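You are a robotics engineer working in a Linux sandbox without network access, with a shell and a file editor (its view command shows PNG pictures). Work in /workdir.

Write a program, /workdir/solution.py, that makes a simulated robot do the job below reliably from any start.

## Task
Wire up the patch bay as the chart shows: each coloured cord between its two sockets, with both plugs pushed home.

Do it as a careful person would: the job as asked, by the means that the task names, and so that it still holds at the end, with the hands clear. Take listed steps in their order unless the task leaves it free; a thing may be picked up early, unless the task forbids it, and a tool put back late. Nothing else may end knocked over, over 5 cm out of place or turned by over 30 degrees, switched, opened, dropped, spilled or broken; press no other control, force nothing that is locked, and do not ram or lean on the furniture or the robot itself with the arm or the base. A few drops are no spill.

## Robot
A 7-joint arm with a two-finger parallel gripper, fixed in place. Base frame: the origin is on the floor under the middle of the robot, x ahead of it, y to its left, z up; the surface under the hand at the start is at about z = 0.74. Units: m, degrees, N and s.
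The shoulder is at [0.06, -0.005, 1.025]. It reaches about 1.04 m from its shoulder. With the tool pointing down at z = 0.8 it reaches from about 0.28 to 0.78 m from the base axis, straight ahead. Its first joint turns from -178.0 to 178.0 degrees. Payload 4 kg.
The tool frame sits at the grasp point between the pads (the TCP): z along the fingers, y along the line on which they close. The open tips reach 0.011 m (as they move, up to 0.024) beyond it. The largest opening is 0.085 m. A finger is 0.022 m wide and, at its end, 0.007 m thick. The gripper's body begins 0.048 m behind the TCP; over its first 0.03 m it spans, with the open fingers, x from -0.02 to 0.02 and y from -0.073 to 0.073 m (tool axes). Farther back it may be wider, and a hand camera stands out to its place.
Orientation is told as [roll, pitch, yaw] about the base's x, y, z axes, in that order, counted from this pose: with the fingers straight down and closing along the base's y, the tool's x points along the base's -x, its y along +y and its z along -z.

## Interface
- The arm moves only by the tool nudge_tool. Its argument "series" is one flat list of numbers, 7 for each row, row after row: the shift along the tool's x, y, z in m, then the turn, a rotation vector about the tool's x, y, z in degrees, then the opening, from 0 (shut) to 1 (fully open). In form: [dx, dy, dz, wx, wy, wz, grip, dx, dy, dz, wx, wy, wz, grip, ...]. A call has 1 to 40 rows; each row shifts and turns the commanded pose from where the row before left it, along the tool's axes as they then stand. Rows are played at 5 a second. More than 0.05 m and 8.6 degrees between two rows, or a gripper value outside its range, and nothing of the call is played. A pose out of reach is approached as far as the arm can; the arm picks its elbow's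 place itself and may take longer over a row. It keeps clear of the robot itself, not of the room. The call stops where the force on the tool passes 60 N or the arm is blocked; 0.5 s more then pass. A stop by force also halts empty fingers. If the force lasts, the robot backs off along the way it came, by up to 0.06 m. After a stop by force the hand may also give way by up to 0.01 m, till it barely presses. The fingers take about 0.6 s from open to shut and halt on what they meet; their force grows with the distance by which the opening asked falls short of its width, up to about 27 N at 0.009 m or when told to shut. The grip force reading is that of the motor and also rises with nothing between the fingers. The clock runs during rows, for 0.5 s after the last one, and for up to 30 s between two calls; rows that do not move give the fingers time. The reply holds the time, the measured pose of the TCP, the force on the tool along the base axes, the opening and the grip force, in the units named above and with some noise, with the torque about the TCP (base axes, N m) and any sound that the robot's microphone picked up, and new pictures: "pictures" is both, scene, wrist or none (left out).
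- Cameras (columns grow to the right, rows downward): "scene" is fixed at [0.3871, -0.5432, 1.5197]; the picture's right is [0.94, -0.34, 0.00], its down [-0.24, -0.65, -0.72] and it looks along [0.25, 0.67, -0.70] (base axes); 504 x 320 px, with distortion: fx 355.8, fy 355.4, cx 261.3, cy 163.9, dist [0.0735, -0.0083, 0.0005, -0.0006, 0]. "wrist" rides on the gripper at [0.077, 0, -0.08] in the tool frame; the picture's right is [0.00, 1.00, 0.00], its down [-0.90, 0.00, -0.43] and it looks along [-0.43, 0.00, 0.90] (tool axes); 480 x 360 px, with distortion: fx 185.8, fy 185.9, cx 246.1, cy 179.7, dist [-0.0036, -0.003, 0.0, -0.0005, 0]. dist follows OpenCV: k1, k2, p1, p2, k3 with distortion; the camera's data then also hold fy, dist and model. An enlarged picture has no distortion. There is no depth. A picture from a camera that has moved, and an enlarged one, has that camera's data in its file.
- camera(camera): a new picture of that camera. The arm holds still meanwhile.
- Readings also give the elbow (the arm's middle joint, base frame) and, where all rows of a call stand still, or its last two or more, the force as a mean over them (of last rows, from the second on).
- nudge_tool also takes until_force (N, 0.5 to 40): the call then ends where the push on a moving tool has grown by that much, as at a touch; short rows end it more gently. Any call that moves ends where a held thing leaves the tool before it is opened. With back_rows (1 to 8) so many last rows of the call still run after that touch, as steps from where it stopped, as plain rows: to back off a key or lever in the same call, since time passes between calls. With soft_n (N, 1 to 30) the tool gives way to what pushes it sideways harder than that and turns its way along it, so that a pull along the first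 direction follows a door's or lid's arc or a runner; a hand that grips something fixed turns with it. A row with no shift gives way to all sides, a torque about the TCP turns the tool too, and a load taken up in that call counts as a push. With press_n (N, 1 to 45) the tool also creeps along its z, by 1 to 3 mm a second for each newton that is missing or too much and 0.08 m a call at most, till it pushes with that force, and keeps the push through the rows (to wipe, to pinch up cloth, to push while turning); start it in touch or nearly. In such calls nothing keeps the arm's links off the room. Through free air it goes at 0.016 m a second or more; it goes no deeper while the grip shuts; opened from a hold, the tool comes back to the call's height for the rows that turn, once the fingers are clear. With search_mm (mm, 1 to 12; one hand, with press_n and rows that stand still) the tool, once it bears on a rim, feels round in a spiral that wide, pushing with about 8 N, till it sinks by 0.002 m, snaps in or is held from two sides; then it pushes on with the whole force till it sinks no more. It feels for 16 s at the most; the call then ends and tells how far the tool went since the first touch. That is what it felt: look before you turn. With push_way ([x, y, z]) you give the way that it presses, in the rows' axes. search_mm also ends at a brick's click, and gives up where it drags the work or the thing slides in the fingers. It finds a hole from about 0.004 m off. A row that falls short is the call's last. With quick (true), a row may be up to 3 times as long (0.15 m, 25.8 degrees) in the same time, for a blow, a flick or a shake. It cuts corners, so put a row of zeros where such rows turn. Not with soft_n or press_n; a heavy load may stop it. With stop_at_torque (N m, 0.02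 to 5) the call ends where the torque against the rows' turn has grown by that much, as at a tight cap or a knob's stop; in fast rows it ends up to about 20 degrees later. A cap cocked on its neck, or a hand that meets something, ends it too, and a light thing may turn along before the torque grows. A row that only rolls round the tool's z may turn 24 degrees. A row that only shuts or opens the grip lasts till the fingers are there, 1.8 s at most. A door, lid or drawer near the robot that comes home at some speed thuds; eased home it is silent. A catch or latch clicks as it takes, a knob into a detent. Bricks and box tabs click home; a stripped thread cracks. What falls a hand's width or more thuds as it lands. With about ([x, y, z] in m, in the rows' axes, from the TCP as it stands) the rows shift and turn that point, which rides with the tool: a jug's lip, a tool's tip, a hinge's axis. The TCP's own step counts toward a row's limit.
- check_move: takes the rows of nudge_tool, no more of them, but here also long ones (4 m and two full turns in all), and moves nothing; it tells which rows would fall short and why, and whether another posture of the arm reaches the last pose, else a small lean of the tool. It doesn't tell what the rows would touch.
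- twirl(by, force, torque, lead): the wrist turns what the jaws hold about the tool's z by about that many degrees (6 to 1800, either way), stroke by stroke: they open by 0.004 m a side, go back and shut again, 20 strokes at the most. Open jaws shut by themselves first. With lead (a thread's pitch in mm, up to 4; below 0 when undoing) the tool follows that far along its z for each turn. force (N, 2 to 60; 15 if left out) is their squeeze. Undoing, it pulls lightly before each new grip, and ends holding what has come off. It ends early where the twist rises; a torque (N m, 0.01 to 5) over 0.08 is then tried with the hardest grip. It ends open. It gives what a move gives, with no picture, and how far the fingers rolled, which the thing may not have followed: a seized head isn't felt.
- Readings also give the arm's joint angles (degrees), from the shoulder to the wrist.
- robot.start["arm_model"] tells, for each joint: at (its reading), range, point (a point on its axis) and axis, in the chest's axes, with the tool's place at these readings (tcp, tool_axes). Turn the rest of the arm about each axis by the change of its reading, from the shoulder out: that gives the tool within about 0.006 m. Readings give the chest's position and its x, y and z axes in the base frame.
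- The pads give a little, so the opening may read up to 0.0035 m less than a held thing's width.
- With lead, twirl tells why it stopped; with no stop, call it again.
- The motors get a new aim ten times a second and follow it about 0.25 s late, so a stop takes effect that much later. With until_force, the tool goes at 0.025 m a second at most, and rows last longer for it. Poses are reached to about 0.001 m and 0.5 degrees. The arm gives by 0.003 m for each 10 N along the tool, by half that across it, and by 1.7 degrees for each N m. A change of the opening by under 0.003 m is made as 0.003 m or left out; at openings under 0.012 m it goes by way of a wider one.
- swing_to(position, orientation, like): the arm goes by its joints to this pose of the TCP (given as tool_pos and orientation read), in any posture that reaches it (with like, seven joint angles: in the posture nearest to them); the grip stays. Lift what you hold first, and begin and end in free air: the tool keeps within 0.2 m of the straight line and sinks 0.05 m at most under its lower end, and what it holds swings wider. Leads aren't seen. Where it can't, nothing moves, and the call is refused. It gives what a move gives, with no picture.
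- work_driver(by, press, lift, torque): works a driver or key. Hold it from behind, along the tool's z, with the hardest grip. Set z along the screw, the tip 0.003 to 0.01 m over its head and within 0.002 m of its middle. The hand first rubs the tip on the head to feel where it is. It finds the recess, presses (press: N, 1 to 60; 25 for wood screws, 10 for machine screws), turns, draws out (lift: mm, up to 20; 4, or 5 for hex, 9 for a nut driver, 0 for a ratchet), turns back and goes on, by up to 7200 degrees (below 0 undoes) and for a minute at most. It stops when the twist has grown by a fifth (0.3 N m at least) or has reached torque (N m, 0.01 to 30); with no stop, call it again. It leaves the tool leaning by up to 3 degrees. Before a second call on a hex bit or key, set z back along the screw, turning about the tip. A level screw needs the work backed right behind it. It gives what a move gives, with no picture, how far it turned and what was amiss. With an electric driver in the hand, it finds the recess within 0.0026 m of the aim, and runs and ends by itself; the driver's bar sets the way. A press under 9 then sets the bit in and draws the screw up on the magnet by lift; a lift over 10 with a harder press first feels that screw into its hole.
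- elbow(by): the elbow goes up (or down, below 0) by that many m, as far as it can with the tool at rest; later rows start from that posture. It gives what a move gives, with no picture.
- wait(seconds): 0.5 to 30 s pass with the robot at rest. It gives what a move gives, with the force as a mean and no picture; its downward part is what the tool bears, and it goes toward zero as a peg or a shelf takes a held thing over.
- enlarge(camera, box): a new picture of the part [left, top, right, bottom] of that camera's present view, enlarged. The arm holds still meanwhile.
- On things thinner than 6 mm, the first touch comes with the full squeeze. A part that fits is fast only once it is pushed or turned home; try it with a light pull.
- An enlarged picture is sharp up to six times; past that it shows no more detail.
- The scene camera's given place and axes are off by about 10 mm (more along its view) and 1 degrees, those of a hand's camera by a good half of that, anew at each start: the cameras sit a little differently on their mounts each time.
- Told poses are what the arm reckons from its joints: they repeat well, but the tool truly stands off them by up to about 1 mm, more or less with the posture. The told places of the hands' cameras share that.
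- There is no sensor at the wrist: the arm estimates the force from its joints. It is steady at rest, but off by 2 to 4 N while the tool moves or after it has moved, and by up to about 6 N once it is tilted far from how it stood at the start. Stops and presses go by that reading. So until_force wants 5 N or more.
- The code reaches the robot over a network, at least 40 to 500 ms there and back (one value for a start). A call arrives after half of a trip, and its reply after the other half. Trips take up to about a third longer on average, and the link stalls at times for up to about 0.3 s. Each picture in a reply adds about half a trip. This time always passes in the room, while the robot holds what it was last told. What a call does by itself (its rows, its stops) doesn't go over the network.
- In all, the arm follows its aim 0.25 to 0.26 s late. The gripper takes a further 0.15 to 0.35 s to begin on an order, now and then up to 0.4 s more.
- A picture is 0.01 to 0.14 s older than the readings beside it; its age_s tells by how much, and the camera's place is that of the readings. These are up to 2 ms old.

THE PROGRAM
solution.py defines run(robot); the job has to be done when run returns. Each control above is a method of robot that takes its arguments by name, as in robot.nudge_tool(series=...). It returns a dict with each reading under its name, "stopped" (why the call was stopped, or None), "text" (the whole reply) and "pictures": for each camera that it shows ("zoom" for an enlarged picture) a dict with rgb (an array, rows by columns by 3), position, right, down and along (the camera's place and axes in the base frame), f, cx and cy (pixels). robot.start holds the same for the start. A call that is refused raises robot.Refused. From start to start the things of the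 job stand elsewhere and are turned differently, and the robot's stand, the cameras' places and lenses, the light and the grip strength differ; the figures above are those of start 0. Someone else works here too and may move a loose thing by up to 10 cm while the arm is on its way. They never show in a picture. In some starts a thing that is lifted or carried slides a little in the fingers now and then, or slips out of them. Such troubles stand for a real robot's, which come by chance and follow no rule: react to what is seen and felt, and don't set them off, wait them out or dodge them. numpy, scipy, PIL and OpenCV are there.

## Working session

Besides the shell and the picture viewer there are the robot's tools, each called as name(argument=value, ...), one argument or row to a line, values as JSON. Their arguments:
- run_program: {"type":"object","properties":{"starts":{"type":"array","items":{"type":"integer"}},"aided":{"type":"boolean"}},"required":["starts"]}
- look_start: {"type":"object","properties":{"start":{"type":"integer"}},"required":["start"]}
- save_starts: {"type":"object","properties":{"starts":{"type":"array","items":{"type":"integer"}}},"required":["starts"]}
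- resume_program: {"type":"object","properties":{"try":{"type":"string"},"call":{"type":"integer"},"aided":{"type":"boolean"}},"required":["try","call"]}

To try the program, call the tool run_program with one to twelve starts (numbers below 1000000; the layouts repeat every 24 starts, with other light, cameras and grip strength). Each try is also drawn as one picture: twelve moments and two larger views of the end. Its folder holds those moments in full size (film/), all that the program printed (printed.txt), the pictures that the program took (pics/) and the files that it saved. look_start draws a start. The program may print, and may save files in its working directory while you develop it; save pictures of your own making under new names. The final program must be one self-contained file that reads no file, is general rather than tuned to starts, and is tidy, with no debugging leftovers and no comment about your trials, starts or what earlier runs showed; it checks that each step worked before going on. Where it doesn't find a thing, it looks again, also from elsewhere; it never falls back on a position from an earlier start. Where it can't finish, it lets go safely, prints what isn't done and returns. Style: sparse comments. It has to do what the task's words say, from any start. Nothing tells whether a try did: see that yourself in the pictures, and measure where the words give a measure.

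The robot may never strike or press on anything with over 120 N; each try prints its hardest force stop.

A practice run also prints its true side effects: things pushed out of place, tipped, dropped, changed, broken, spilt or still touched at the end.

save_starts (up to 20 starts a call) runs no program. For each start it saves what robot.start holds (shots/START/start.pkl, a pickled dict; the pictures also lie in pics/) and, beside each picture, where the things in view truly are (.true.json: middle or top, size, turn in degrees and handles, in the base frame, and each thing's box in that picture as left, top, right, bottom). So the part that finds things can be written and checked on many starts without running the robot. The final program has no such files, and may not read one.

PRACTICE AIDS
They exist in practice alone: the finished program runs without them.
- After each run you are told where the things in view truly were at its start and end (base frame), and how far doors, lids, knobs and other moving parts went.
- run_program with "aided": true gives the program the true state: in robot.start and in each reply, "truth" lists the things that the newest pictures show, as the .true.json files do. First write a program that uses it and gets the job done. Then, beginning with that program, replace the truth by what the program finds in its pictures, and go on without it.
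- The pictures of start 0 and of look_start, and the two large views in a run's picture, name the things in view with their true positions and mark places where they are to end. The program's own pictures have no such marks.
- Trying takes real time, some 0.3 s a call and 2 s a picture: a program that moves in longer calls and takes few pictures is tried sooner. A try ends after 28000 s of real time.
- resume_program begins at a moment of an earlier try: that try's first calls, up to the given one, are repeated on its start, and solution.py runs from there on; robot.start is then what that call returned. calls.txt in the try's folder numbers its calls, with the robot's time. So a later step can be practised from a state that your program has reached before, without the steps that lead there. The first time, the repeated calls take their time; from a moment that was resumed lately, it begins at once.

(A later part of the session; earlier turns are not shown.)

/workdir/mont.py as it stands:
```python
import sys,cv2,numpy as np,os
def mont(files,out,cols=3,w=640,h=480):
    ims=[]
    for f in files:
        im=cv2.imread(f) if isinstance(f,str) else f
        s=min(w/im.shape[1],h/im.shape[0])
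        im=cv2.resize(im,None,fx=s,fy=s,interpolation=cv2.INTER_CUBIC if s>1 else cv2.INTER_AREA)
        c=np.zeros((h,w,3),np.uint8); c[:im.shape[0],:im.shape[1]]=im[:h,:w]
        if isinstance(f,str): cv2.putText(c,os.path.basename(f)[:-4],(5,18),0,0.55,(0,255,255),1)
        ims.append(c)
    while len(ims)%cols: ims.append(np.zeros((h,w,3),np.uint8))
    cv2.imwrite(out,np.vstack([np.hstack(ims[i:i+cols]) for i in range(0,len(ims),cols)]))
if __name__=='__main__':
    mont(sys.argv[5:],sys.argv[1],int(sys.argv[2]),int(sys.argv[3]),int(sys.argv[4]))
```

```bash
cd /workdir && cat src/b_bay.py src/c_sight.py
```

```text
# ---------------------------------------------------------------- the bay

class Bay:
    """Socket (row, column): row 0 is the front row, column 0 the leftmost."""

    GRID = np.array([[(row - 0.5) * ROW_GAP, (3.5 - col) * PITCH, 0.0] for row in (0, 1) for col in range(8)])

    def __init__(self, centre, yaw):
        self.centre, self.yaw = np.array(centre, float), float(yaw)
        self.axes = turn(UP, yaw)
        self.table = self.centre[2] - BAY_HEIGHT

    def at(self, x, y, z=0.0):
        return self.centre + self.axes @ [x, y, z]

    def local(self, points):
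        return (points - self.centre) @ self.axes

    def covers(self, points):
        return (np.abs(self.local(points)[..., :2]) < BAY_HALF).all(-1)

    def hides(self, point, eye):
        rise = self.centre[2] - point[2]
        return rise > 0 and self.covers(point + (eye - point) * rise / (eye[2] - point[2]))

    def floors(self, points):
        """The heights on which a thing at these points may lie, lowest first."""
        return self.table + np.where(self.covers(points)[..., None], BAY_HEIGHT, [0, MAT_HEIGHT])

    def discs(self):
        return self.centre + self.GRID @ self.axes.T

    def socket(self, place):
        return self.discs()[8 * place[0] + place[1]] + NUT_HEIGHT * UP


def bright_discs(view, level):
    """Pixel centres of round, light patches of a socket's size on a dark ground."""
    grey = cv2.resize(view.rgb.min(2), None, fx=3, fy=3, interpolation=cv2.INTER_CUBIC)
    middle = np.percentile(grey, 60)
    found = []
    for gain in (1.0, 0.85, 1.15, 0.7, 1.35, 1.6):
        mask = (grey > min(gain * middle, 240)).astype(np.uint8)
        for line in cv2.findContours(mask, cv2.RETR_LIST, cv2.CHAIN_APPROX_NONE)[0]:
            area = -cv2.contourArea(line, True)
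            if area < 120 or len(line) > 900:
                continue
            centre, (a, b), _ = cv2.fitEllipse(line)
            if not a > 0.3 * b or abs(area / (np.pi * a * b / 4) - 1) > 0.04:
                continue
            rim = view.on_level((line[::4, 0] - 1) / 3, level)[:, :2]
            radii = np.linalg.norm(rim - rim.mean(0), axis=1)
            uv = (np.array(centre) - 1) / 3
            if 0.0075 < radii.mean() < 0.0125 and radii.std() < 0.13 * radii.mean() \
                    and all(norm(uv - other) > a / 6 for other in found):
                found.append(uv)
    return np.array(found).reshape(-1, 2)


def match_grid(points, least):
    """The bay whose sockets best explain points on its top, or None."""
    best, best_score = None, least - 0.5
    xy, grid = points[:, :2], Bay.GRID[:, :2]
    for i, j in zip(*np.nonzero(xy[:, None, 1] > xy[None, :, 1])):
        along = xy[i] - xy[j]
        steps = round(norm(along) / PITCH)
        if not 2 <= steps <= 4 or abs(norm(along) / steps / PITCH - 1) > 0.1:
            continue
        c, s = along[[1, 0]] / (steps * PITCH)
        shape = grid @ np.array([[c, -s], [s, c]])
        guess = xy[i] + shape[None] - shape[:, None]
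        gaps = np.linalg.norm(guess[:, :, None] - xy, axis=-1).min(2)
        scores = np.clip(1.3 - gaps / 0.008, 0, 1).sum(1)
        k = scores.argmax()
        if scores[k] > best_score:
            best_score = scores[k]
            best = Bay([*guess[k].mean(0), points[0, 2]], -np.degrees(np.arctan2(s, c)))
    return best


def pair_discs(view, discs, bay, reach):
    if not len(discs):
        return np.zeros(0, int), discs
    gaps = np.linalg.norm(bay.discs()[:, None] - view.on_level(discs, bay.centre[2]), axis=2)
    hit = np.nonzero(gaps.min(1) < reach)[0]
    return hit, discs[gaps.argmin(1)[hit]]


def calibrate(views, bay):
    """Fit the camera's mount and the bay's place to several views of the sockets."""
    discs = [bright_discs(view, bay.centre[2]) for view in views]
    x = np.r_[np.zeros(6), bay.centre, bay.yaw]

    def misses(x, pairs):
        model = Bay(x[6:9], x[9]).discs()
        out = [x[:3] / 0.05, x[3:6] / 0.1]
        for view, (hit, uv) in zip(views, pairs):
            view.correct(x[:6])
            out.append((view.project(model[hit]) - uv).ravel())
        return np.concatenate(out)

    pairs = []
    for view, seen in zip(views, discs):
        view.correct(x[:6])
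        own = match_grid(view.on_level(seen, bay.centre[2]), 12) if len(seen) else None
        agrees = own is not None and norm(own.centre - bay.centre) < 0.03
        pairs.append(pair_discs(view, seen, own, 0.008 if agrees else 0) if own else pair_discs(view, seen, bay, 0))
    for reach in (0.004, 0.002, 0.002):
        fit = least_squares(misses, x, args=(pairs,), loss='soft_l1', f_scale=0.4, x_scale='jac')
        x = fit.x
        misses(x, pairs)
        bay = Bay(x[6:9], x[9])
        pairs = [pair_discs(view, seen, bay, reach) for view, seen in zip(views, discs)]
    return x[:6], bay, sum(len(hit) >= 10 for hit, _ in pairs), float(np.median(np.abs(fit.fun)))


# ---------------------------------------------------------------- plugs and chart in pictures

# Hue, saturation and spread of hue, with the table's grey as neutral.
COLOURS = {'red': (358, 0.68, 10), 'orange': (22, 0.70, 8), 'yellow': (48, 0.69, 10), 'green': (131, 0.47, 18),
           'blue': (224, 0.63, 15), 'purple': (265, 0.42, 16), 'pink': (335, 0.33, 14), 'white': None}


class Plug:
    """A plug by the middle of its barrel and the direction of its tip."""

    def __init__(self, centre, axis, score=1.0):
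        self.centre, self.axis, self.score = np.array(centre, float), unit(axis), score

    def at(self, along):
        return self.centre + along * self.axis

    def in_tool(self, p, R):
        return Plug((self.centre - p) @ R, self.axis @ R, self.score)

    def in_room(self, p, R):
        return Plug(p + R @ self.centre, R @ self.axis, self.score)

    def balls(self):
        outline = ((46, 3.2), (38, 3.2), (30, 3.2), (22, 3.2), (13, 7), (7, 7.3), (0, 7.3), (-7, 7.3), (-13, 5.5),
                   (-21, 4), (-28, 3))
        return np.array([[*self.at(along / 1000), radius / 1000] for along, radius in outline])


def underside(centre, axis):
    rise, reach = axis[..., 2], np.hypot(axis[..., 0], axis[..., 1])
    return centre[..., 2] + np.minimum(-BARREL_END * np.abs(rise) - BARREL * reach, (TO_TIP - SHAFT) * rise - SHAFT)


def ramp(x, zero, one):
    return np.clip((x - zero) / (one - zero), 0, 1)


def tints(rgb):
    a, b = rgb[..., 0] - (rgb[..., 1] + rgb[..., 2]) / 2, (rgb[..., 1] - rgb[..., 2]) * 0.866
    value = rgb.max(-1) + 1e-3
    return np.degrees(np.arctan2(b, a)), np.hypot(a, b) / value, value


def likeness(view, grey, colour, width):
    """How much each pixel looks like the colour, for things about `width` pixels wide."""
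    rgb = cv2.GaussianBlur((view.rgb / grey).astype(np.float32), (0, 0), max(0.6, width / 30))
    hue, saturation, value = tints(rgb)
    if COLOURS[colour]:
        own_hue, own_saturation, spread = COLOURS[colour]
        like = ramp(np.abs(wrap(hue - own_hue)), 1.5 * spread, 0.7 * spread) * ramp(value, 0.08, 0.2)
        like *= ramp(saturation / own_saturation, 0.4, 0.8) * ramp(saturation / own_saturation, 2.0, 1.6)
    else:
        shrink = min(1.0, 5 / width)
        small = cv2.resize(np.uint8(np.clip(value * 100, 0, 255)), None, fx=shrink, fy=shrink,
                           interpolation=cv2.INTER_AREA)
        ground = cv2.resize(cv2.medianBlur(small, 23), (view.width, view.height)) / 100 + 1e-3
        like = ramp(value / ground, 1.06, 1.25) * ramp(saturation, 0.24, 0.14) * ramp(value, 0.45, 0.75)
    return cv2.GaussianBlur(like.astype(np.float32), (0, 0), max(0.5, width / 22))


def blobs(like, least, most):
    """Middles and radii of the thickest patches, thickest first."""
    room = cv2.GaussianBlur(cv2.distanceTransform(np.uint8(like > 0.45), cv2.DIST_L2, 5), (0, 0), least / 2)
    peak = (room >= cv2.dilate(room, np.ones((3, 3), np.uint8))) & (room > least) & (room < most)
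    found = []
    for v, u in sorted(zip(*np.nonzero(peak)), key=lambda at: -room[at]):
        if all(np.hypot(u - other[0], v - other[1]) > 1.6 * other[2] for other in found):
            found.append((u, v, room[v, u]))
    return np.array(found, float).reshape(-1, 3)


def arc(along, radius, angles):
    return [(along, radius * np.sin(np.radians(a)), radius * np.cos(np.radians(a))) for a in angles]


# Points (along, across, towards the camera; mm) on a plug's barrel, beside it, on its metal and on its tail.
PATTERN = [[point for along in (-11.5, -6, 0, 6, 12) for point in arc(along, 7.3, (-56, -27, 0, 27, 56))],
           [(along, side * across, 0) for side in (1, -1) for along, across in
            ((-9, 8.6), (0, 8.6), (9, 8.6), (-9, 11), (0, 11), (9, 11), (-16.5, 7), (-21, 7))],
           arc(15.2, 6.7, (-55, -25, 25, 55)) + arc(18, 6.7, (-45, 45)) + [(26, 4.5, 0), (26, -4.5, 0), (42, 0, 3), (54, 0, 0)],
           [(-16.5, 0, 4.5), (-20, 0, 4), (-24, 0, 3), (-30, 0, 2.3)]]
PATTERN_POINTS = np.concatenate(PATTERN) / 1000
PATTERN_PARTS = np.repeat(np.diag([1 / len(part) for part in PATTERN]), [len(part) for part in PATTERN], 0)


class Sight:
    """One picture, searched for plugs of one colour that lie about as far away as `near`."""

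    def __init__(self, view, grey, colour, near):
        self.view = view
        self.width = 2 * BARREL * view.f[0] / max(view.depth(near), 0.05)
        self.like = likeness(view, grey, colour, self.width)

    def spots(self):
        return blobs(self.like, 0.23 * self.width, 0.95 * self.width)[:30, :2]

    def match(self, centres, axes):
        across = unit(np.cross(axes, centres - self.view.origin))
        frames = np.stack([axes, across, np.cross(axes, across)], -2)
        uv = self.view.project(centres[..., None, :] + PATTERN_POINTS @ frames)
        barrel, beside, metal, tail = np.moveaxis(self.view.sample(self.like, uv) @ PATTERN_PARTS, -1, 0)
        seen = self.view.shows(uv[..., :len(PATTERN[0]), :]).mean(-1)
        return seen * barrel * (1 - 0.7 * beside) * (1 - 0.7 * metal) * (0.55 + 0.45 * tail)


def climb(score, spread, rounds=9, samples=160):
    """The offsets near zero that score best, found by sampling ever more narrowly."""
    random = np.random.default_rng(0)
    best, cover = np.zeros(len(spread)), np.diag(np.square(spread))
    for _ in range(rounds):
        tries = best + random.standard_normal((samples, len(best))) @ np.linalg.cholesky(cover).T
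        tries[0] = best
        good = tries[np.argsort(-score(tries))[:samples // 8]]
        best, cover = good.mean(0), 0.3 * cover + np.cov(good.T)
    return best


def fit_plug(sights, guess, bay, free=True):
    """Refine a plug's pose; unless free, its height and slope stay as they are."""
    side = unit(np.cross(UP, guess.axis) + 1e-6 * EX)
    rise = np.cross(guess.axis, side)

    def pose(x):
        x = x * [1, 1, free, 1, free]
        return guess.centre + x[..., :3], unit(guess.axis + x[..., 3:4] * side + x[..., 4:] * rise)

    def match(centres, axes):
        return np.mean([sight.match(centres, axes) for sight in sights], 0)

    def score(x):
        centres, axes = pose(x)
        gaps = underside(centres, axes)[:, None] - bay.floors(centres)
        return match(centres, axes) - 0.04 * ramp(np.abs(gaps).min(1), 0, 0.004) - ramp(-gaps[:, 0], 0.001, 0.03)

    centre, axis = pose(climb(score, [0.003, 0.003, 0.004, 0.15, 0.2]))
    return Plug(centre, axis, float(match(centre, axis)))


def crossing(a, u, b, v):
    """Where two rays pass each other, and how closely."""
    s, t = np.linalg.lstsq(np.column_stack([u, -v]), b - a, rcond=None)[0]
    return (a + s * u + b + t * v) / 2, norm(a + s * u - b - t * v)


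def find_plugs(sights, bay, allowed):
    """Plugs seen in one or two pictures, best first; one picture shows only those on a level."""
    spots = [sight.spots() for sight in sights]
    seeds = [point for sight, uv in zip(sights, spots) for level in bay.table + np.array([0, MAT_HEIGHT, BAY_HEIGHT])
             for point in sight.view.on_level(uv, level + BARREL)
             if np.abs(bay.floors(point) - level).min() < 1e-4 and not bay.hides(point, sight.view.origin)]
    slopes = (0, -30)
    if len(sights) > 1:
        a, b = sights[0].view, sights[-1].view
        pairs = [crossing(a.origin, u, b.origin, v) for u in a.rays(spots[0]) for v in b.rays(spots[-1])]
        seeds += [point for point, gap in pairs if gap < 0.008 and 0.003 < point[2] - bay.floors(point)[0] < 0.2]
        slopes = (0, 25, -20, -40, -60, -80)
    axes = np.array([heading(way) * np.cos(np.radians(slope)) + UP * np.sin(np.radians(slope))
                     for slope in slopes for way in range(0, 360, 15)])
    axes, slides = np.tile(axes, (3, 1)), np.repeat([0, -0.005, 0.005], len(axes))[:, None]
    guesses = []
    for seed in filter(allowed, seeds):
        centres = seed + slides * axes
        scores = np.mean([sight.match(centres, axes) for sight in sights], 0)
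        guesses.append(Plug(centres[scores.argmax()], axes[scores.argmax()], scores.max()))
    found = [fit_plug(sights, guess, bay, len(sights) > 1) for guess in distinct(guesses, 0.004)[:7]
             if guess.score > 0.25]
    found = [plug for plug in found if allowed(plug.centre)]
    for sight in sights:
        found = distinct(found, 0.009, sight.view.origin)
    return found


def distinct(plugs, apart, eye=None):
    """The best of plugs that lie close together, or behind each other as seen from the eye."""
    kept = []
    for plug in sorted(plugs, key=lambda plug: -plug.score):
        gaps = [plug.centre - other.centre for other in kept]
        if eye is not None:
            gaps = [np.cross(gap, unit(plug.centre - eye)) for gap in gaps]
        if all(norm(gap) > apart for gap in gaps):
            kept.append(plug)
    return kept


def chart_dots(view, grey, near):
    """For each colour, the two patches that look most like dots on a dark ground."""
    size = 0.02 * view.f[0] / view.depth(near)
    _, saturation, value = tints(cv2.GaussianBlur((view.rgb / grey).astype(np.float32), (0, 0), 1.0))
    ring = np.array([heading(way)[:2] for way in range(0, 360, 15)])
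    dots = {}
    for colour in COLOURS:
        like, found = likeness(view, grey, colour, size), []
        for u, v, radius in blobs(like, 0.2 * size, 0.9 * size)[:40]:
            around = np.array([u, v]) + (1.5 * radius + 2.5) * ring
            dark = (view.sample(value, around) < 0.8 * value[int(v), int(u)]) & (view.sample(saturation, around) < 0.3)
            if dark.mean() > 0.55:
                found.append((dark.mean() * min(radius, 0.45 * size), u, v))
        dots[colour] = np.array(sorted(found)[-2:]).reshape(-1, 3)[:, 1:]
    return dots


def read_dots(view, dots):
    """The chart's colours and dots, socket by socket; None unless they form two even rows of eight."""
    if any(len(pair) < 2 for pair in dots.values()):
        return None
    names, uv = np.repeat(list(dots), 2), np.concatenate(list(dots.values()))
    rays = view.rays(uv)
    rows = np.argsort(rays[:, 2] / rays[:, 0]).reshape(2, 8)
    order = np.concatenate([row[np.argsort(-rays[row, 1] / rays[row, 0])] for row in rows])
    grid = Bay.GRID[:, :2]
    H = cv2.findHomography(uv[order], grid)[0]
    if H is None or np.abs(cv2.perspectiveTransform(uv[order][None], H)[0] - grid).max() > 0.2 * PITCH:
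        return None
    return [str(name) for name in names[order]], rays[order]
```

```bash
cd /workdir && cat src/d_plan.py src/dev.py
```

```text
# ---------------------------------------------------------------- grasps and paths

RELEASE = 0.021
Grasp = namedtuple('Grasp', 'cost p R opening held')
Plan = namedtuple('Plan', 'cost grasp way path')


def hand_boxes(opening):
    """The hand's half at positive y, as boxes (low corner, high corner) in the tool frame."""
    g = opening / 2
    return np.array([[(-PAD_HALF, g, PAD_START), (PAD_HALF, g + 0.007, PAD_END)],
                     [(-PAD_HALF, g, PAD_START), (PAD_HALF, g + 0.014, 0.010)],
                     [(-0.0135, g, -0.024), (0.0135, g + 0.024, -0.011)],
                     [(-0.0195, g - 0.002, -0.048), (0.0195, g + 0.033, -0.022)],
                     [(-0.0195, -0.066, -0.078), (0.0195, 0.066, -0.046)],
                     [(-0.037, -0.038, -0.15), (0.037, 0.038, -0.068)],
                     [(-0.058, -0.015, -0.12), (-0.037, 0.015, -0.08)],
                     [(0.04, -0.017, -0.112), (0.1, 0.017, -0.072)],
                     [(0.0, -0.048, -0.17), (0.075, 0.048, -0.138)],
                     [(-0.045, -0.045, -0.36), (0.045, 0.045, -0.15)]])


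def box_distance(points, low, high):
    out = np.maximum(low - points, points - high)
    return np.linalg.norm(np.maximum(out, 0), axis=-1) + np.minimum(out.max(-1), 0)


def box_corners(boxes):
    picks = np.array(list(np.ndindex(2, 2, 2)))
    corners = boxes[:, picks, [0, 1, 2]].reshape(-1, 3)
    return np.concatenate([corners, corners * [1, -1, 1]])


def ball_gaps(p, R, opening, balls):
    boxes = hand_boxes(opening)
    points = (balls[:, :3] - p) @ R
    points[:, 1] = np.abs(points[:, 1])
    return box_distance(points[:, None], boxes[:, 0], boxes[:, 1]).min(1) - balls[:, 3]


def upright(held, closing):
    """The tool's axes that point a held plug straight down, the fingers closing along a bearing."""
    t, y = unit(held.axis * [1, 0, 1]), heading(closing)
    return np.column_stack([-UP, y, np.cross(-UP, y)]) @ np.array([t, EY, np.cross(t, EY)])


def holding(held, centre, R):
    return centre - R @ held.centre, R


def pad_offset(tilt, depth):
    """Where the TCP stands, along and above a plug's axis, for pads that reach `depth` past it."""
    s, c = np.sin(np.radians(tilt)), np.cos(np.radians(tilt))
    above = PAD_END * c + PAD_HALF * abs(s) - depth
    along = np.linspace(-0.05, 0.05, 201)
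    x, z = along * c - above * s, along * s + above * c
    covered = along[(np.abs(x) <= PAD_HALF) & (z >= PAD_START) & (z <= PAD_END)]
    return -covered.mean() - 0.0015, above


class Planner:
    """Knows what stands around the bay, and finds grasps and paths that keep clear of it."""

    def __init__(self, hand, bay):
        self.hand, self.arm, self.bay = hand, hand.arm, bay
        self.seated = {}
        self.chart = None

    def lane(self, y, z):
        """A point in front of the bay; z is measured from the table."""
        return self.bay.at(-0.165, y, z - BAY_HEIGHT)

    def plug_in(self, place):
        return Plug(self.bay.socket(place) + TO_COLLAR * UP, -UP)

    def obstacles(self, others=(), without=None):
        x, y = BAY_HALF
        rim = [(side * x, v) for side in (1, -1) for v in np.linspace(-y, y, 33)]
        rim += [(u, side * y) for side in (1, -1) for u in np.linspace(-x, x, 13)]
        plugs = [self.plug_in(place) for place in self.seated if place != without] + list(others)
        return np.concatenate([[[*self.bay.at(u, v), 0.0] for u, v in rim]] + [plug.balls() for plug in plugs])

    def arches(self):
        """Rough places of the cords that rise from seated plugs."""
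        tops = [(colour, self.bay.socket(place)) for place, colour in self.seated.items()]
        balls = [[*(top + 0.08 * UP), 0.025] for _, top in tops]
        balls += [[*((a + b) / 2 + 0.11 * UP), 0.05] for k, (one, a) in enumerate(tops) for other, b in tops[:k]
                  if one == other]
        return np.array(balls).reshape(-1, 4)

    def clearance(self, p, R, opening, balls, floor):
        corners = p + box_corners(hand_boxes(opening)) @ R.T
        gaps = [corners[:, 2].min() - floor + 0.003, ball_gaps(p, R, opening, balls).min(),
                box_distance(self.bay.local(corners), np.r_[-BAY_HALF, -0.1], np.r_[BAY_HALF, 0.0]).min()]
        if self.chart:
            middle, axes = self.chart
            gaps.append(box_distance((corners - middle) @ axes, [-0.2, -0.22, -0.1], [0.2, 0.12, 0.003]).min())
        return min(gaps)

    def free_air(self, p):
        return self.lane(np.clip(self.bay.local(p)[1], -0.2, 0.1), 0.33)

    def ways(self, path, enough=1.2):
        found = list(self.arm.ways_from(self.hand.q, path))
        if not any(way.cost < enough for way in found):
            found += self.arm.fresh_ways(path, self.free_air(path[0][0]))
        return sorted(found, key=lambda way: way.cost)

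    def reachable(self, path):
        return self.arm.postures([p for p, _ in path], [R for _, R in path])[1].max(1).min() > 3

    def floor_under(self, plug):
        floors = self.bay.floors(plug.centre)
        return floors[1] if underside(plug.centre, plug.axis) > floors[1] - 0.0045 else floors[0]

    def grasps(self, plug, others, tilts):
        """Clear grasps of a loose plug; a tilt leans the hand back over the plug's cord."""
        floor, balls = self.floor_under(plug), self.obstacles(others)
        gap = 0.0006 if floor == self.bay.table else 0.0013
        slope = abs(plug.axis[2])
        rolls = (0, 12, -12) if slope < 0.25 else (0, 20, -20, 40, -40) if slope < 0.75 else range(-150, 181, 30)
        for skew, roll, (tilt, price) in product((0, 10, -10, 20, -20, 30, -30), rolls, tilts.items()):
            axis = turn(UP, skew) @ plug.axis
            above = np.cross(turn(axis, roll) @ unit(np.cross(axis, UP) + 1e-6 * EX), axis)
            s, c = np.sin(np.radians(tilt)), np.cos(np.radians(tilt))
            x, z = axis * c + above * s, axis * s - above * c
            opening = 0.027 + 0.0002 * abs(skew)
            R = np.column_stack([x, np.cross(z, x), z])
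            pads = box_corners(hand_boxes(opening)[:1]) @ R[2]
            for depth in np.arange(0.011, 0.004, -0.0005):
                p = plug.centre + np.array(pad_offset(tilt, depth)) @ [axis, above]
                if p[2] + pads.min() >= floor + gap:
                    break
            else:
                continue
            cost = price + 0.025 * abs(skew) + 0.025 * abs(roll) * (1 - slope) + 300 * max(0, 0.0065 - depth)
            for flip in (R, R * [-1, -1, 1]):
                room = min(self.clearance(p + rise * UP, flip, opening, balls, floor) for rise in (0, 0.02, 0.04))
                if room > 0.001 and self.reachable([(p, flip)]):
                    yield Grasp(cost + 0.6 * ramp(room, 0.003, 0.001), p, flip, opening,
                                Plug(plug.centre, axis).in_tool(p, flip))

    def approach(self, grasp):
        p, R = grasp.p, grasp.R
        return [self.arm.comfortable(np.array([*p[:2], HIGH]), R), (p + 0.07 * UP, R), (p + 0.035 * UP, R)]

    def choose(self, grasps, sequels):
        """The cheapest grasp after which the arm can also follow one of its sequels."""
        best, tried = None, 0
        for grasp in sorted(grasps, key=lambda grasp: grasp.cost):
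            if tried > 40 or best and (grasp.cost > best.cost - 0.3 or tried > 10):
                break
            lifted = grasp.p + 0.04 * UP, grasp.R
            paths = sequels(grasp.held, *lifted)
            tried += bool(paths)
            for way in self.ways(self.approach(grasp), -1) if paths else []:
                q, room = self.arm.follow(way.end, [(grasp.p, grasp.R), lifted])
                spent = grasp.cost + way.cost + strain(room)
                cost, path = self.onward(q, paths, best.cost - spent if best else 20) if room > 3 else (0, None)
                if path:
                    best = Plan(spent + cost, grasp, way, path)
        return best

    def onward(self, q, paths, limit=20):
        best = None
        for cost, path in paths:
            if cost >= limit:
                break
            room = self.arm.follow(q, path)[1]
            if room > 2 and cost + strain(room) < limit:
                limit, best = cost + strain(room), path
        return limit, best

    def shortlist(self, paths):
        return list(islice((item for item in sorted(paths, key=lambda item: item[0]) if self.reachable(item[1])), 10))

    def to_socket(self, place, twin, held, p, R):
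        """Paths that turn a held plug upright and end with it home in a socket."""
        home, now = self.plug_in(place).centre, held.in_room(p, R)
        balls, arches = self.obstacles(without=place), self.arches()
        pitched = turn(np.cross(now.axis, -UP), angle(now.axis, -UP)) @ R
        over = home + (0.17 if place[0] and len(self.seated) > 1 else 0.08) * UP
        start = self.bay.local(now.centre)
        gate = self.bay.at(min(start[0], -0.1), (start[1] + 2 * self.bay.local(home)[1]) / 3, over[2] - self.bay.centre[2])
        if start[0] > -0.07:
            gate = np.array([*now.centre[:2], over[2]])
        points = [now.centre + (gate - now.centre) * [share, share, np.sqrt(share)] for share in np.arange(1, 7) / 6]
        points = [self.tethered(point, twin) for point in points + [over]]
        paths = []
        for closing in range(0, 360, 15):
            end = upright(held, closing + self.bay.yaw)
            room = min(self.clearance(*holding(held, home + rise * UP, end), RELEASE, balls, self.bay.table)
                       for rise in (0, 0.015, 0.03))
            if room < 0.001:
                continue
            pressed = np.maximum(-ball_gaps(*holding(held, home, end), RELEASE, arches), 0).sum()
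            short = wrap(bearing(end[:, 1]) - bearing(pitched[:, 1]))
            for yaw in (short, short - np.copysign(360, short)):
                if abs(yaw) < 230:
                    path = [holding(held, point, blend(R, end, yaw, min(1, (k + 1) / 6))) for k, point in enumerate(points)]
                    path += [holding(held, home + 0.042 * UP, end), holding(held, home, end)]
                    paths.append((abs(yaw) / 200 + 6 * pressed + ramp(room, 0.005, 0.001), path))
        return self.shortlist(paths)

    def tethered(self, point, twin):
        """The point, lowered as far as a cord from a seated twin asks for."""
        if twin is None:
            return point
        top = self.plug_in(twin).centre
        return np.array([*point[:2], min(point[2], top[2] + np.sqrt(max(0.245 ** 2 - norm(flat(point - top)) ** 2, 0.06 ** 2)))])

    def laid(self, held, p, R, way):
        """The tool's axes that lay a held plug level along a bearing, the two ways round, and its height."""
        t, y = held.in_room(p, R).axis, R[:, 1]
        side = unit(flat(y))
        level = np.cross(side, UP) * np.sign(np.cross(side, UP) @ t)
        t_held = unit(held.axis * [1, 0, 1])
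        flat_R = np.column_stack([level, side, np.cross(level, side)]) @ np.array([t_held, EY, np.cross(t_held, EY)])
        short = wrap(way - bearing(level))
        lowest = (box_corners(hand_boxes(2 * BARREL)) - held.centre) @ flat_R[2]
        return turn(UP, short) @ flat_R, (short, short - np.copysign(360, short)), max(BARREL, -lowest.min()) + 0.002

    def to_lane(self, place, held, p, R):
        """Paths that lift a whole cord and lay it out straight in front of a socket."""
        y, now = self.bay.local(self.bay.socket(place))[1], held.in_room(p, R)
        end, yaws, height = self.laid(held, p, R, 90 + self.bay.yaw)
        start = self.bay.local(now.centre)
        edge = self.bay.at(min(start[0], -0.15), start[1], 0.29)
        top = self.lane(y - 0.2, 0.42)
        paths = []
        for yaw in yaws:
            path = [holding(held, now.centre + 0.05 * UP, R), holding(held, now.centre + 0.17 * UP + 0.2 * flat(edge - now.centre), R)]
            path += [holding(held, edge + (top - edge) * k / 5, blend(R, end, yaw, k / 5)) for k in range(6)]
            path = path[:1] + [self.arm.comfortable(*pose) for pose in path[1:]]
            path += [holding(held, self.lane(y + along, z), end) for along, z in
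                     ((-0.14, 0.35), (-0.03, 0.25), (0.06, 0.13), (0.11, 0.05), (0.13, height + 0.01), (0.13, height))]
            paths.append((abs(yaw) / 250, path))
        return self.shortlist(item for item in paths if item[0] < 1.1)

    def beside(self, twin, held, p, R):
        """Paths that lay the free plug of a half-wired cord where it is easy to take."""
        y, now = self.bay.local(self.bay.socket(twin))[1], held.in_room(p, R)
        start = self.bay.local(now.centre)
        balls, paths = self.obstacles(), []
        for side, way in ((-1, -90), (-1, -75), (1, 90), (1, 75)):
            end, yaws, height = self.laid(held, p, R, way + self.bay.yaw)
            goal = self.lane(y + side * (0.18 - 0.06 * twin[0]), height)
            rise = 0.05 if start[0] < -0.09 else 0.17
            first = self.tethered(np.array([*now.centre[:2], max(now.centre[2], self.bay.table + rise)]), twin)
            last = goal - 0.02 * heading(way) + 0.04 * UP
            for yaw in yaws:
                path = [holding(held, first + (last - first) * [k / 5, k / 5, (k / 5) ** 3], blend(R, end, yaw, k / 5))
                        for k in range(6)] + [holding(held, goal + 0.01 * UP, end), holding(held, goal, end)]
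                if abs(yaw) < 230 and all(self.clearance(*pose, 0.015, balls, self.bay.table) > 0 for pose in path[1:]):
                    paths.append((abs(yaw) / 200 + 2 * norm(goal - first) + (90 - abs(way)) / 40, path))
        return self.shortlist(paths)

    def stations(self, target, facing):
        """Pairs of poses from which the hand camera sees a target, the plainest first."""
        outward = unit(flat(target - self.arm.shoulder))
        options = []
        for lean, swerve, back in product((0, 18, 34), range(-135, 181, 45), (0.03, 0.09)):
            R = turn(np.cross(outward, UP), lean) @ turn(UP, facing + swerve - 180) @ DOWN
            p = eye_pose(target, 0.36, R, 16)
            p = p + R[:, 2] * min(0, (HIGH - p[2]) / R[2, 2])
            base = unit(flat(R[:, 1]))
            p = p - back * base * (base @ outward)
            poses = sorted([(p + side * 0.1 * base, R) for side in (1, -1)], key=lambda pose: norm(pose[0] - self.hand.p))
            options.append((lean / 25 + abs(swerve) / 150 + 4 * back, poses))
        return self.shortlist(options)

import pickle, time
LOG=open('log.txt','a') if __name__!='offline' else None
def dlog(*a):
    if LOG is None: return
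    print(*a,file=LOG,flush=True)
def context(s):
    j=s.__dict__.get('job')
    if j is not None and hasattr(j,'grey'): return dict(mount=j.hand.mount,bay=(j.bay.centre,j.bay.yaw),grey=j.grey,seated=dict(j.planner.seated),chart=j.planner.chart,hints=dict(j.hints))
class Spy:
    def __init__(s, robot):
        s._r=robot; s.start=robot.start; s.Refused=robot.Refused; s.n=0; s.log=[]; s.t0=time.time(); s.last=robot.start; s.tag=''
    def __getattr__(s, name):
        if name in('job','reply'): raise AttributeError(name)
        fn=getattr(s._r,name)
        def call(**kw):
            t=time.time()
            try: r=fn(**kw)
            except s.Refused as e:
                dlog('   REFUSED',name,e); raise
            s.n+=1
            if 'tool_pos' in r and name not in('camera','enlarge'):
                s.last=r
                extra=[l for l in r['text'].split('\n') if l.split(':')[0] not in ('clock','tool_pos','orientation','wrist_force','moment','gripper_width','finger_force','joint angles','elbow','chest position','chest axes','mean force') and not l.startswith('joints allow')]
                dlog('  #%d %s t=%.0f p=%s o=%s F=%s w=%.4f q=%s real %.0f/%.0f %s'%(s.n,name[:2],r['clock'],np.round(np.array(r['tool_pos'])*1000).astype(int).tolist(),np.round(r['orientation']).astype(int).tolist(),np.round(r.get('mean force',r['wrist_force'])).astype(int).tolist(),r['gripper_width'],np.round(r['joint angles']).astype(int).tolist(),time.time()-t,time.time()-s.t0,' | '.join(extra)[:260]))
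            if r.get('pictures'):
                pickle.dump(dict(n=s.n,tag=s.tag,kw=kw,pictures=r['pictures'],truth=r.get('truth'),ctx=context(s),state={k:v for k,v in s.last.items() if k not in('pictures','truth','arm_model')}),open('c%04d.pkl'%s.n,'wb'))
                dlog('  #%d %s picture %s'%(s.n,name,s.tag))
            s.reply=r
            return r
        return call
def scene_zoom(robot,P,half):
    v=View(robot.start['pictures']['scene']); u=v.project(np.array(P,float)); h=half*v.f[0]/v.depth(np.array(P,float))
    box=[max(0,u[0]-h*1.575),max(0,u[1]-h),min(504,u[0]+h*1.575),min(320,u[1]+h)]
    return robot.enlarge(camera='scene',box=[int(b) for b in box])

def true_plugs(truth,colour,like):
    out=[]
    for t in truth or []:
        if t['name']==colour+' jack plug':
            c=np.array(t['centre']); s,co=np.sin(np.radians(t['tilt'])),np.cos(np.radians(t['tilt']))
            ax=max((a*s*heading(t['yaw']+90)+b*co*UP for a in (1,-1) for b in (1,-1)),key=lambda v:v@like.axis)
            out.append(Plug(c-0.0135*ax,ax))
    return min(out,key=lambda q:norm(q.centre-like.centre)) if out else None
def show(plugs,bay):
    return ' '.join('%.2f%s%d/%d'%(p.score,(bay.local(p.centre)*1000+[0,0,45]).round().astype(int).tolist(),bearing(p.axis),np.degrees(np.arcsin(p.axis[2]))) for p in plugs)
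def compare(plugs,robot,colour):
    out=''
    for p in plugs:
        t=true_plugs(robot.reply.get('truth'),colour,p)
        if t: out+=' err %s %.0f (true slope %.0f)'%(((p.centre-t.centre)*1000).round(1).tolist(),angle(p.axis,t.axis),np.degrees(np.arcsin(t.axis[2])))
    return out
def note(hand,held,colour):
    robot=hand.robot; w=held.in_room(hand.p,hand.R); t=true_plugs(robot.reply.get('truth'),colour,w)
    f='c%04d.pkl'%robot.n; d=pickle.load(open(f,'rb')); d['held']=(held.centre,held.axis); pickle.dump(d,open(f,'wb'))
    if t:
        h=t.in_tool(hand.p,hand.R)
        dlog('  in hand: believed',(held.centre*1000).round(1),round(np.degrees(np.arctan2(held.axis[2],held.axis[0]))),'true',(h.centre*1000).round(1),round(np.degrees(np.arctan2(h.axis[2],h.axis[0]))),'tip err',((w.at(TO_TIP)-t.at(TO_TIP))*1000).round(1),'z',t.at(0.0135)[2].round(3))
def snap(hand,bay,tag):
    hand.robot.tag=tag; scene_zoom(hand.robot,bay.at(-0.08,-0.04,0.03),0.2)
NCORDS=3
```

```bash
cd /workdir && cat src/e_job.py; cat off.py sheet.py; ls runs; ls
```

```text
# ---------------------------------------------------------------- the job

STEEP = {70: 0.3, 60: 0.0, 53: 0.4, 46: 0.9}
ANY_TILT = {0: 0.0, 20: 0.2, -20: 0.2, 40: 0.4, -40: 0.4, 55: 0.6, -55: 0.6}
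SURE = 0.55


class Job:
    def __init__(self, robot):
        self.hand = Hand(robot)
        self.arm = self.hand.arm
        self.hints = {}
        robot.job = self  #dev

    def place_hand(self, p, R):
        """Bring the empty hand to a pose high enough to be free."""
        free = np.array([0.42, np.clip(p[1], -0.1, 0.3), HIGH + 0.06])
        ways = list(self.arm.ways_from(self.hand.q, [(p, R)])) or list(self.arm.fresh_ways([(p, R)], free))
        return bool(ways) and self.hand.go(min(ways, key=lambda way: way.cost), rest=1)

    def find_bay(self):
        hand, level = self.hand, TABLE + BAY_HEIGHT
        hand.robot.tag = 'over'  #dev
        for x, y in ((0.52, 0.13), (0.5, -0.02), (0.48, 0.28), (0.42, 0.1), (0.5, -0.2)):
            pose = np.array([x, y, level + 0.295]), from_rpy([0, 0, -20])
            if abs(hand.q[2]) > 0.7 or self.arm.room(hand.q) < 15:
                hand.swing(*pose, np.radians([0, 26, -27, 70, 11, 87, 135]))
            self.place_hand(*pose)
            for view in (hand.view(), hand.zoom(np.array([x + 0.08, y, level]), 0.2)):
                discs = bright_discs(view, level)
                bay = match_grid(view.on_level(discs, level), 11) if len(discs) else None
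                if bay and self.measure_bay(bay):
                    return
        raise Trouble('the patch bay was not found')

    def measure_bay(self, bay):
        hand, views = self.hand, []
        hand.robot.tag = 'cal'  #dev
        for rpy, distance in (([0, 0, -15], 0.21), ([0, 5, -60], 0.23), ([-15, -8, -95], 0.24), ([18, -5, -50], 0.22),
                              ([-18, -10, -15], 0.2), ([0, -25, -20], 0.19)):
            R = from_rpy(rpy)
            hand.move([self.arm.comfortable(eye_pose(bay.centre, distance, R, 10), R)], rest=1)
            views.append(hand.view())
        mount, bay, good, miss = calibrate(views, bay)
        dlog('CAL', mount.round(4), bay.centre.round(4), round(bay.yaw, 2), good, round(miss, 2))
        if good < 4 or miss > 0.5:
            return False
        hand.mount, self.bay, self.planner = mount, bay, Planner(hand, bay)
        table = np.array([bay.at(x, y, -BAY_HEIGHT) for x in np.arange(-0.2, -0.09, 0.01) for y in np.arange(-0.15, 0.15, 0.01)])
        pixels = [view.sample(view.rgb.astype(float), uv[view.shows(uv)]) for view in views[:2] for uv in [view.project(table)]]
        self.grey = np.median(np.concatenate(pixels), 0)
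        return True

    def read_chart(self):
        """Read the chart until two pictures agree; they also tell where it stands."""
        hand, readings = self.hand, []
        hand.robot.tag = 'chart'  #dev
        target = self.bay.at(0.32, 0, 0.12)
        for y, pitch in ((0.05, -58), (-0.08, -58), (0.12, -64), (-0.02, -52), (-0.15, -62), (0.18, -56), (0.0, -66)):
            R = from_rpy([0, pitch, -12])
            self.place_hand(self.bay.at(-0.02, y, 0.25), R)
            view = hand.zoom(target, 0.22)
            dots = chart_dots(view, self.grey, target)
            reading = read_dots(view, dots)
            dlog('chart', reading and reading[0])
            if reading is None or len(set(reading[0][:8])) < 8:
                continue
            names, rays = reading
            for other, origin, other_rays in readings:
                if other == names:
                    points = np.array([crossing(view.origin, u, origin, v)[0] for u, v in zip(rays, other_rays)])
                    along, up = unit(points[0] + points[8] - points[7] - points[15]), points[8:].mean(0) - points[:8].mean(0)
                    normal = unit(np.cross(up, along))
                    self.planner.chart = points.mean(0), np.column_stack([-along, np.cross(along, normal), normal])
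                    dlog('chart at', self.bay.local(points.mean(0)).round(3), self.planner.chart[1].round(2).tolist())
                    return {name: ((0, names.index(name)), (1, column)) for column, name in enumerate(names[8:])}
            readings.append((names, view.origin, rays))
        raise Trouble('the chart could not be read')

    def stand_over(self, target, facing):
        """Go to the first of two places to look from; returns the second."""
        options = [(cost + way.cost, way) for cost, poses in self.planner.stations(target, facing)[:5]
                   for way in self.planner.ways(poses)[:1]]
        if not options:
            return None
        way = min(options, key=lambda option: option[0])[1]
        self.hand.go(way._replace(poses=way.poses[:-1]), rest=1)
        return way.poses[-1]

    def plugs_in(self, views, colour, near):
        seated = [self.planner.plug_in(place).centre for place, own in self.planner.seated.items() if own == colour]
        eye = views[0].origin

        def allowed(point):
            x, y, _ = self.bay.local(point)
            return -0.36 < x < 0.33 and abs(y) < 0.6 and \
                all(norm(np.cross(other - eye, unit(point - eye))) > 0.016 for other in seated)

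        return find_plugs([Sight(view, self.grey, colour, near) for view in views], self.bay, allowed)

    def survey(self):
        self.hand.robot.tag = 'survey'  #dev
        best = {}
        for side in (-1, 1):
            target = self.bay.at(0.06, side * 0.27, -0.03)
            self.stand_over(target, 225)
            view = self.hand.zoom(target, 0.17)
            for colour in COLOURS:
                found = [plug for plug in self.plugs_in([view], colour, target) if not self.bay.covers(plug.centre)]
                score = sum(plug.score for plug in found[:2])
                if score > best.get(colour, 0):
                    best[colour], self.hints[colour] = score, np.mean([plug.centre for plug in found[:2]], 0)
        dlog('hints', {c: (self.bay.local(h).round(3).tolist(), round(best[c], 2)) for c, h in self.hints.items()})

    def examine(self, colour, target, facing, wide):
        """Loose plugs of a colour near a target, from two pictures; a wide look first finds them."""
        hand = self.hand
        second = self.stand_over(target, facing)
        if second is None:
            return []
        if wide:
            hand.robot.tag = 'wide ' + colour  #dev
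            found = self.plugs_in([hand.view()], colour, target)
            dlog('wide', show(found[:3], self.bay))
            if not found or found[0].score < 0.35:
                return []
            if norm(flat(found[0].centre - target)) > 0.13:
                return self.examine(colour, found[0].centre, facing, False)
            target = found[0].centre
        hand.robot.tag = 'pair ' + colour  #dev
        first = hand.zoom(target, 0.085)
        hand.move([second], rest=1)
        found = self.plugs_in([first, hand.zoom(target, 0.085)], colour, target)
        dlog('pair', show(found[:3], self.bay), compare(found[:1], hand.robot, colour))
        return [plug for plug in found[:2] if plug.score > SURE]

    def locate(self, colour, facing, wide):
        spots = [self.bay.at(x, y, -0.035) for x, y in
                 ((-0.16, 0), (-0.16, -0.28), (-0.16, 0.28), (0.05, 0.28), (0.05, -0.28), (0, 0), (0.15, 0))]
        hint = self.hints.get(colour, spots[0])
        looks = [(hint, facing, wide), (hint, facing + 70, True)]
        looks += [(spot, facing, True) for spot in sorted(spots, key=lambda spot: norm(spot - hint))]
        for target, way, wide in looks:
            found = self.examine(colour, target, way, wide)
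            if found:
                self.hints[colour] = found[0].centre
                return found
        raise Trouble('no loose %s plug was found' % colour)

    def look_again(self, colour, plug):
        view = self.hand.zoom(plug.centre, 0.045)
        sight = Sight(view, self.grey, colour, plug.centre)
        return fit_plug([sight], plug, self.bay, False)

    def pick(self, colour, plan):
        """Take a plug and lift it a little; returns its pose in the tool frame."""
        hand, (_, p, R, opening, held) = self.hand, plan.grasp
        hand.opening = opening
        if not hand.go(plan.way, rest=1):
            raise Trouble('the way to the plug was blocked')
        plug = held.in_room(p, R)
        hand.robot.tag = 'above ' + colour  #dev
        seen = self.look_again(colour, plug)
        dlog('above', show([seen], self.bay), ((seen.centre - plug.centre) * 1000).round(1), compare([seen], hand.robot, colour))
        if seen.score < 0.4:
            raise Trouble('the plug has moved')
        p = p + seen.centre - plug.centre
        hand.move([(p + 0.022 * UP, R)])
        hand.move([(p, R)], speed=0.025, until_force=8)
        if hand.p[2] - p[2] > 0.003:
            raise Trouble('the fingers met something beside the plug')
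        hand.robot.tag = 'around ' + colour  #dev
        last = self.look_again(colour, seen)
        dlog('around', show([last], self.bay), ((last.centre - seen.centre) * 1000).round(1), compare([last], hand.robot, colour))
        hand.grip(0)
        if not 0.012 < hand.width < 0.0165:
            raise Trouble('the fingers closed to %.4f' % hand.width)
        held = Plug(seen.centre, plug.axis).in_tool(hand.p, hand.R)
        hand.move([(hand.aim[0] + 0.04 * UP, R)], speed=0.1)
        self.check_grip()
        held = Plug(held.centre * [1, 0, 1], held.axis * [1, 0, 1])
        hand.robot.tag = 'held ' + colour  #dev
        hand.zoom(held.in_room(hand.p, hand.R).at(0.014), 0.045)
        note(hand, held, colour)  #dev
        return held

    def check_grip(self):
        if self.hand.width < 0.011:
            raise Trouble('the plug slipped out of the fingers')

    def carry(self, colour, held, path, **options):
        done = self.hand.move(path, **options)
        self.hints[colour] = np.array([*held.in_room(self.hand.p, self.hand.R).centre[:2], self.bay.table + BARREL])
        self.check_grip()
        if not done:
            raise Trouble('the way was blocked')

    def lay(self, colour, held, sequels):
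        hand = self.hand
        path = self.planner.onward(hand.q, sequels(held, *hand.aim))[1]
        if path is None:
            raise Trouble('no way to lay the plug down')
        self.carry(colour, held, path[:-1], speed=0.18)
        hand.move(path[-1:], speed=0.025, until_force=7)
        hand.grip(0.03)
        self.rise()

    def rise(self):
        hand = self.hand
        p, R = hand.aim
        hand.move([(p + 0.06 * UP, R), self.arm.comfortable(np.array([*p[:2], max(HIGH, p[2] + 0.06)]), R)])

    def insert(self, colour, held, place, sequels):
        hand = self.hand
        path = self.planner.onward(hand.q, sequels(held, *hand.aim))[1]
        if path is None:
            raise Trouble('no way to the socket')
        self.carry(colour, held, path[:-1], speed=0.16, rest=1)
        home, R = path[-1]
        dlog('lean', round(bearing(-R[:, 2])))
        hand.robot.tag = 'hover ' + colour  #dev
        hand.zoom(held.in_room(hand.p, hand.R).at(0.02), 0.05)
        note(hand, held, colour)  #dev
        snap(hand, self.bay, 'scene hover')  #dev
        hand.move([(home + 0.016 * UP, R)], speed=0.02, until_force=7)
        hand.play([np.zeros(6)] * 20, press_n=25, search_mm=5, push_way=floats(-R.T @ UP))
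        dlog('pushed', ((hand.p - home) * 1000).round(1), 'snap' in hand.reply['text'])
        hand.robot.tag = 'pushed ' + colour  #dev
        hand.zoom(held.in_room(hand.p, hand.R).centre, 0.04)
        note(hand, held, colour)  #dev
        if hand.p[2] - home[2] > 0.015:
            raise Trouble('the plug did not enter its socket')
        hand.grip(RELEASE)
        self.planner.seated[place] = colour
        self.rise()

    def plan(self, plugs, tilts, sequels):
        grasps = [grasp for plug in plugs for grasp in self.planner.grasps(plug, [other for other in plugs if other is not plug], tilts)]
        plan = self.planner.choose(grasps, sequels)
        dlog('plan', len(grasps), plan and (round(plan.cost, 2), round(plan.grasp.cost, 2), plan.grasp.held.centre.round(4), plan.grasp.held.axis.round(2), plan.way.swing is not None))
        return plan

    def wire(self, colour, places):
        planner, laid = self.planner, False
        for _ in range(12):
            todo = [place for place in places if place not in planner.seated]
            if not todo:
                return
            place = todo[0]
            twin = next((other for other in places if other in planner.seated), None)
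            dlog('==', colour, place, 'twin', twin, 'laid', laid)
            try:
                plugs = self.locate(colour, 270 if twin else 90, bool(twin) and not laid)
                if twin or laid:
                    sequels = partial(planner.to_socket, place, twin)
                    plan = self.plan(plugs[:1], STEEP, sequels)
                    if plan and plan.cost < (20 if laid else 5):
                        laid = False
                        self.insert(colour, self.pick(colour, plan), place, sequels)
                        self.hints[colour] = planner.lane(self.bay.local(self.bay.socket(place))[1] - 0.17, BARREL)
                        snap(self.hand, self.bay, 'scene in')  #dev
                        continue
                laid = False
                sequels = partial(planner.beside, twin) if twin else partial(planner.to_lane, place)
                plan = self.plan(plugs[:1] if twin else plugs, ANY_TILT, sequels)
                if plan is None:
                    raise Trouble('no clear grasp')
                self.lay(colour, self.pick(colour, plan), sequels)
                laid = True
                snap(self.hand, self.bay, 'scene laid')  #dev
            except Trouble as trouble:
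                dlog('TROUBLE', trouble)
                print(colour, trouble)  #dev
                snap(self.hand, self.bay, 'scene trouble')  #dev
                self.hand.grip(0.03)
                self.rise()
                if _ > 5: return  #dev

    def run(self):
        self.find_bay()
        chart = self.read_chart()
        self.survey()
        for colour, places in list(chart.items())[:NCORDS]:
            self.wire(colour, places)


def run(robot):
    robot = Spy(robot)  #dev
    Job(robot).run()
import sys,pickle,os,glob,json,time
os.chdir('/workdir')
import numpy as np,cv2
def lib(*parts):
    g={'__name__':'offline'}
    for p in parts: exec(compile(open(f'src/{p}.py').read(),f'src/{p}.py','exec'),g)
    return g
from sheet import load
from mont import mont
import sys,glob,pickle,cv2,re
from mont import mont
def load(run,pat='.',lo=0,hi=99999,cam=None):
    out=[]
    for f in sorted(glob.glob(f'runs/{run}/c[0-9]*.pkl')):
        if not lo<=int(f[-8:-4])<=hi: continue
        d=pickle.load(open(f,'rb'))
        if re.search(pat,d['tag']) and (cam is None or d['kw'].get('camera')==cam): out.append(d)
    return out
def tile(d):
    im=list(d['pictures'].values())[-1]['rgb'][:,:,::-1].copy()
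    cv2.putText(im,'%d %s'%(d['n'],d['tag']),(5,16),0,0.5,(0,255,255),1); return im
if __name__=='__main__':
    runs,pat,cols=sys.argv[1].split(','),sys.argv[2],int(sys.argv[3])
    lo,hi=(int(sys.argv[4]),int(sys.argv[5])) if len(sys.argv)>5 else (0,99999)
    cam=sys.argv[6] if len(sys.argv)>6 else None
    ims=[tile(d) for r in runs for d in load(r,pat,lo,hi,cam)]
    w=min(640,1900//cols); h=int(w*max(i.shape[0]/i.shape[1] for i in ims)); mont(ims,'v/a.png',cols,w,h); print(len(ims))
003_start0
004_start0
005_start0
006_start0
006_start14
006_start19
006_start23
006_start4
006_start9
007_start0
007_start14
007_start23
007_start9
008_start0
008_start14
008_start23
008_start4
ba0.py
build.sh
kin0.py
mont.py
off.py
pics
runs
sheet.py
shots
solution.py
src
start0
t_col.py
t_plan.py
t_sight.py
t_w.py
tri.py
v
```

```bash
cd /workdir && ls runs/008_start0 | head -20; python3 sheet.py 008_start0 'scene' 4
```

```text
c0002.pkl
c0003.pkl
c0005.pkl
c0007.pkl
c0009.pkl
c0011.pkl
c0013.pkl
c0015.pkl
c0017.pkl
c0019.pkl
c0021.pkl
c0025.pkl
c0027.pkl
c0029.pkl
c0031.pkl
c0033.pkl
c0036.pkl
c0039.pkl
c0045.pkl
c0047.pkl
19
```

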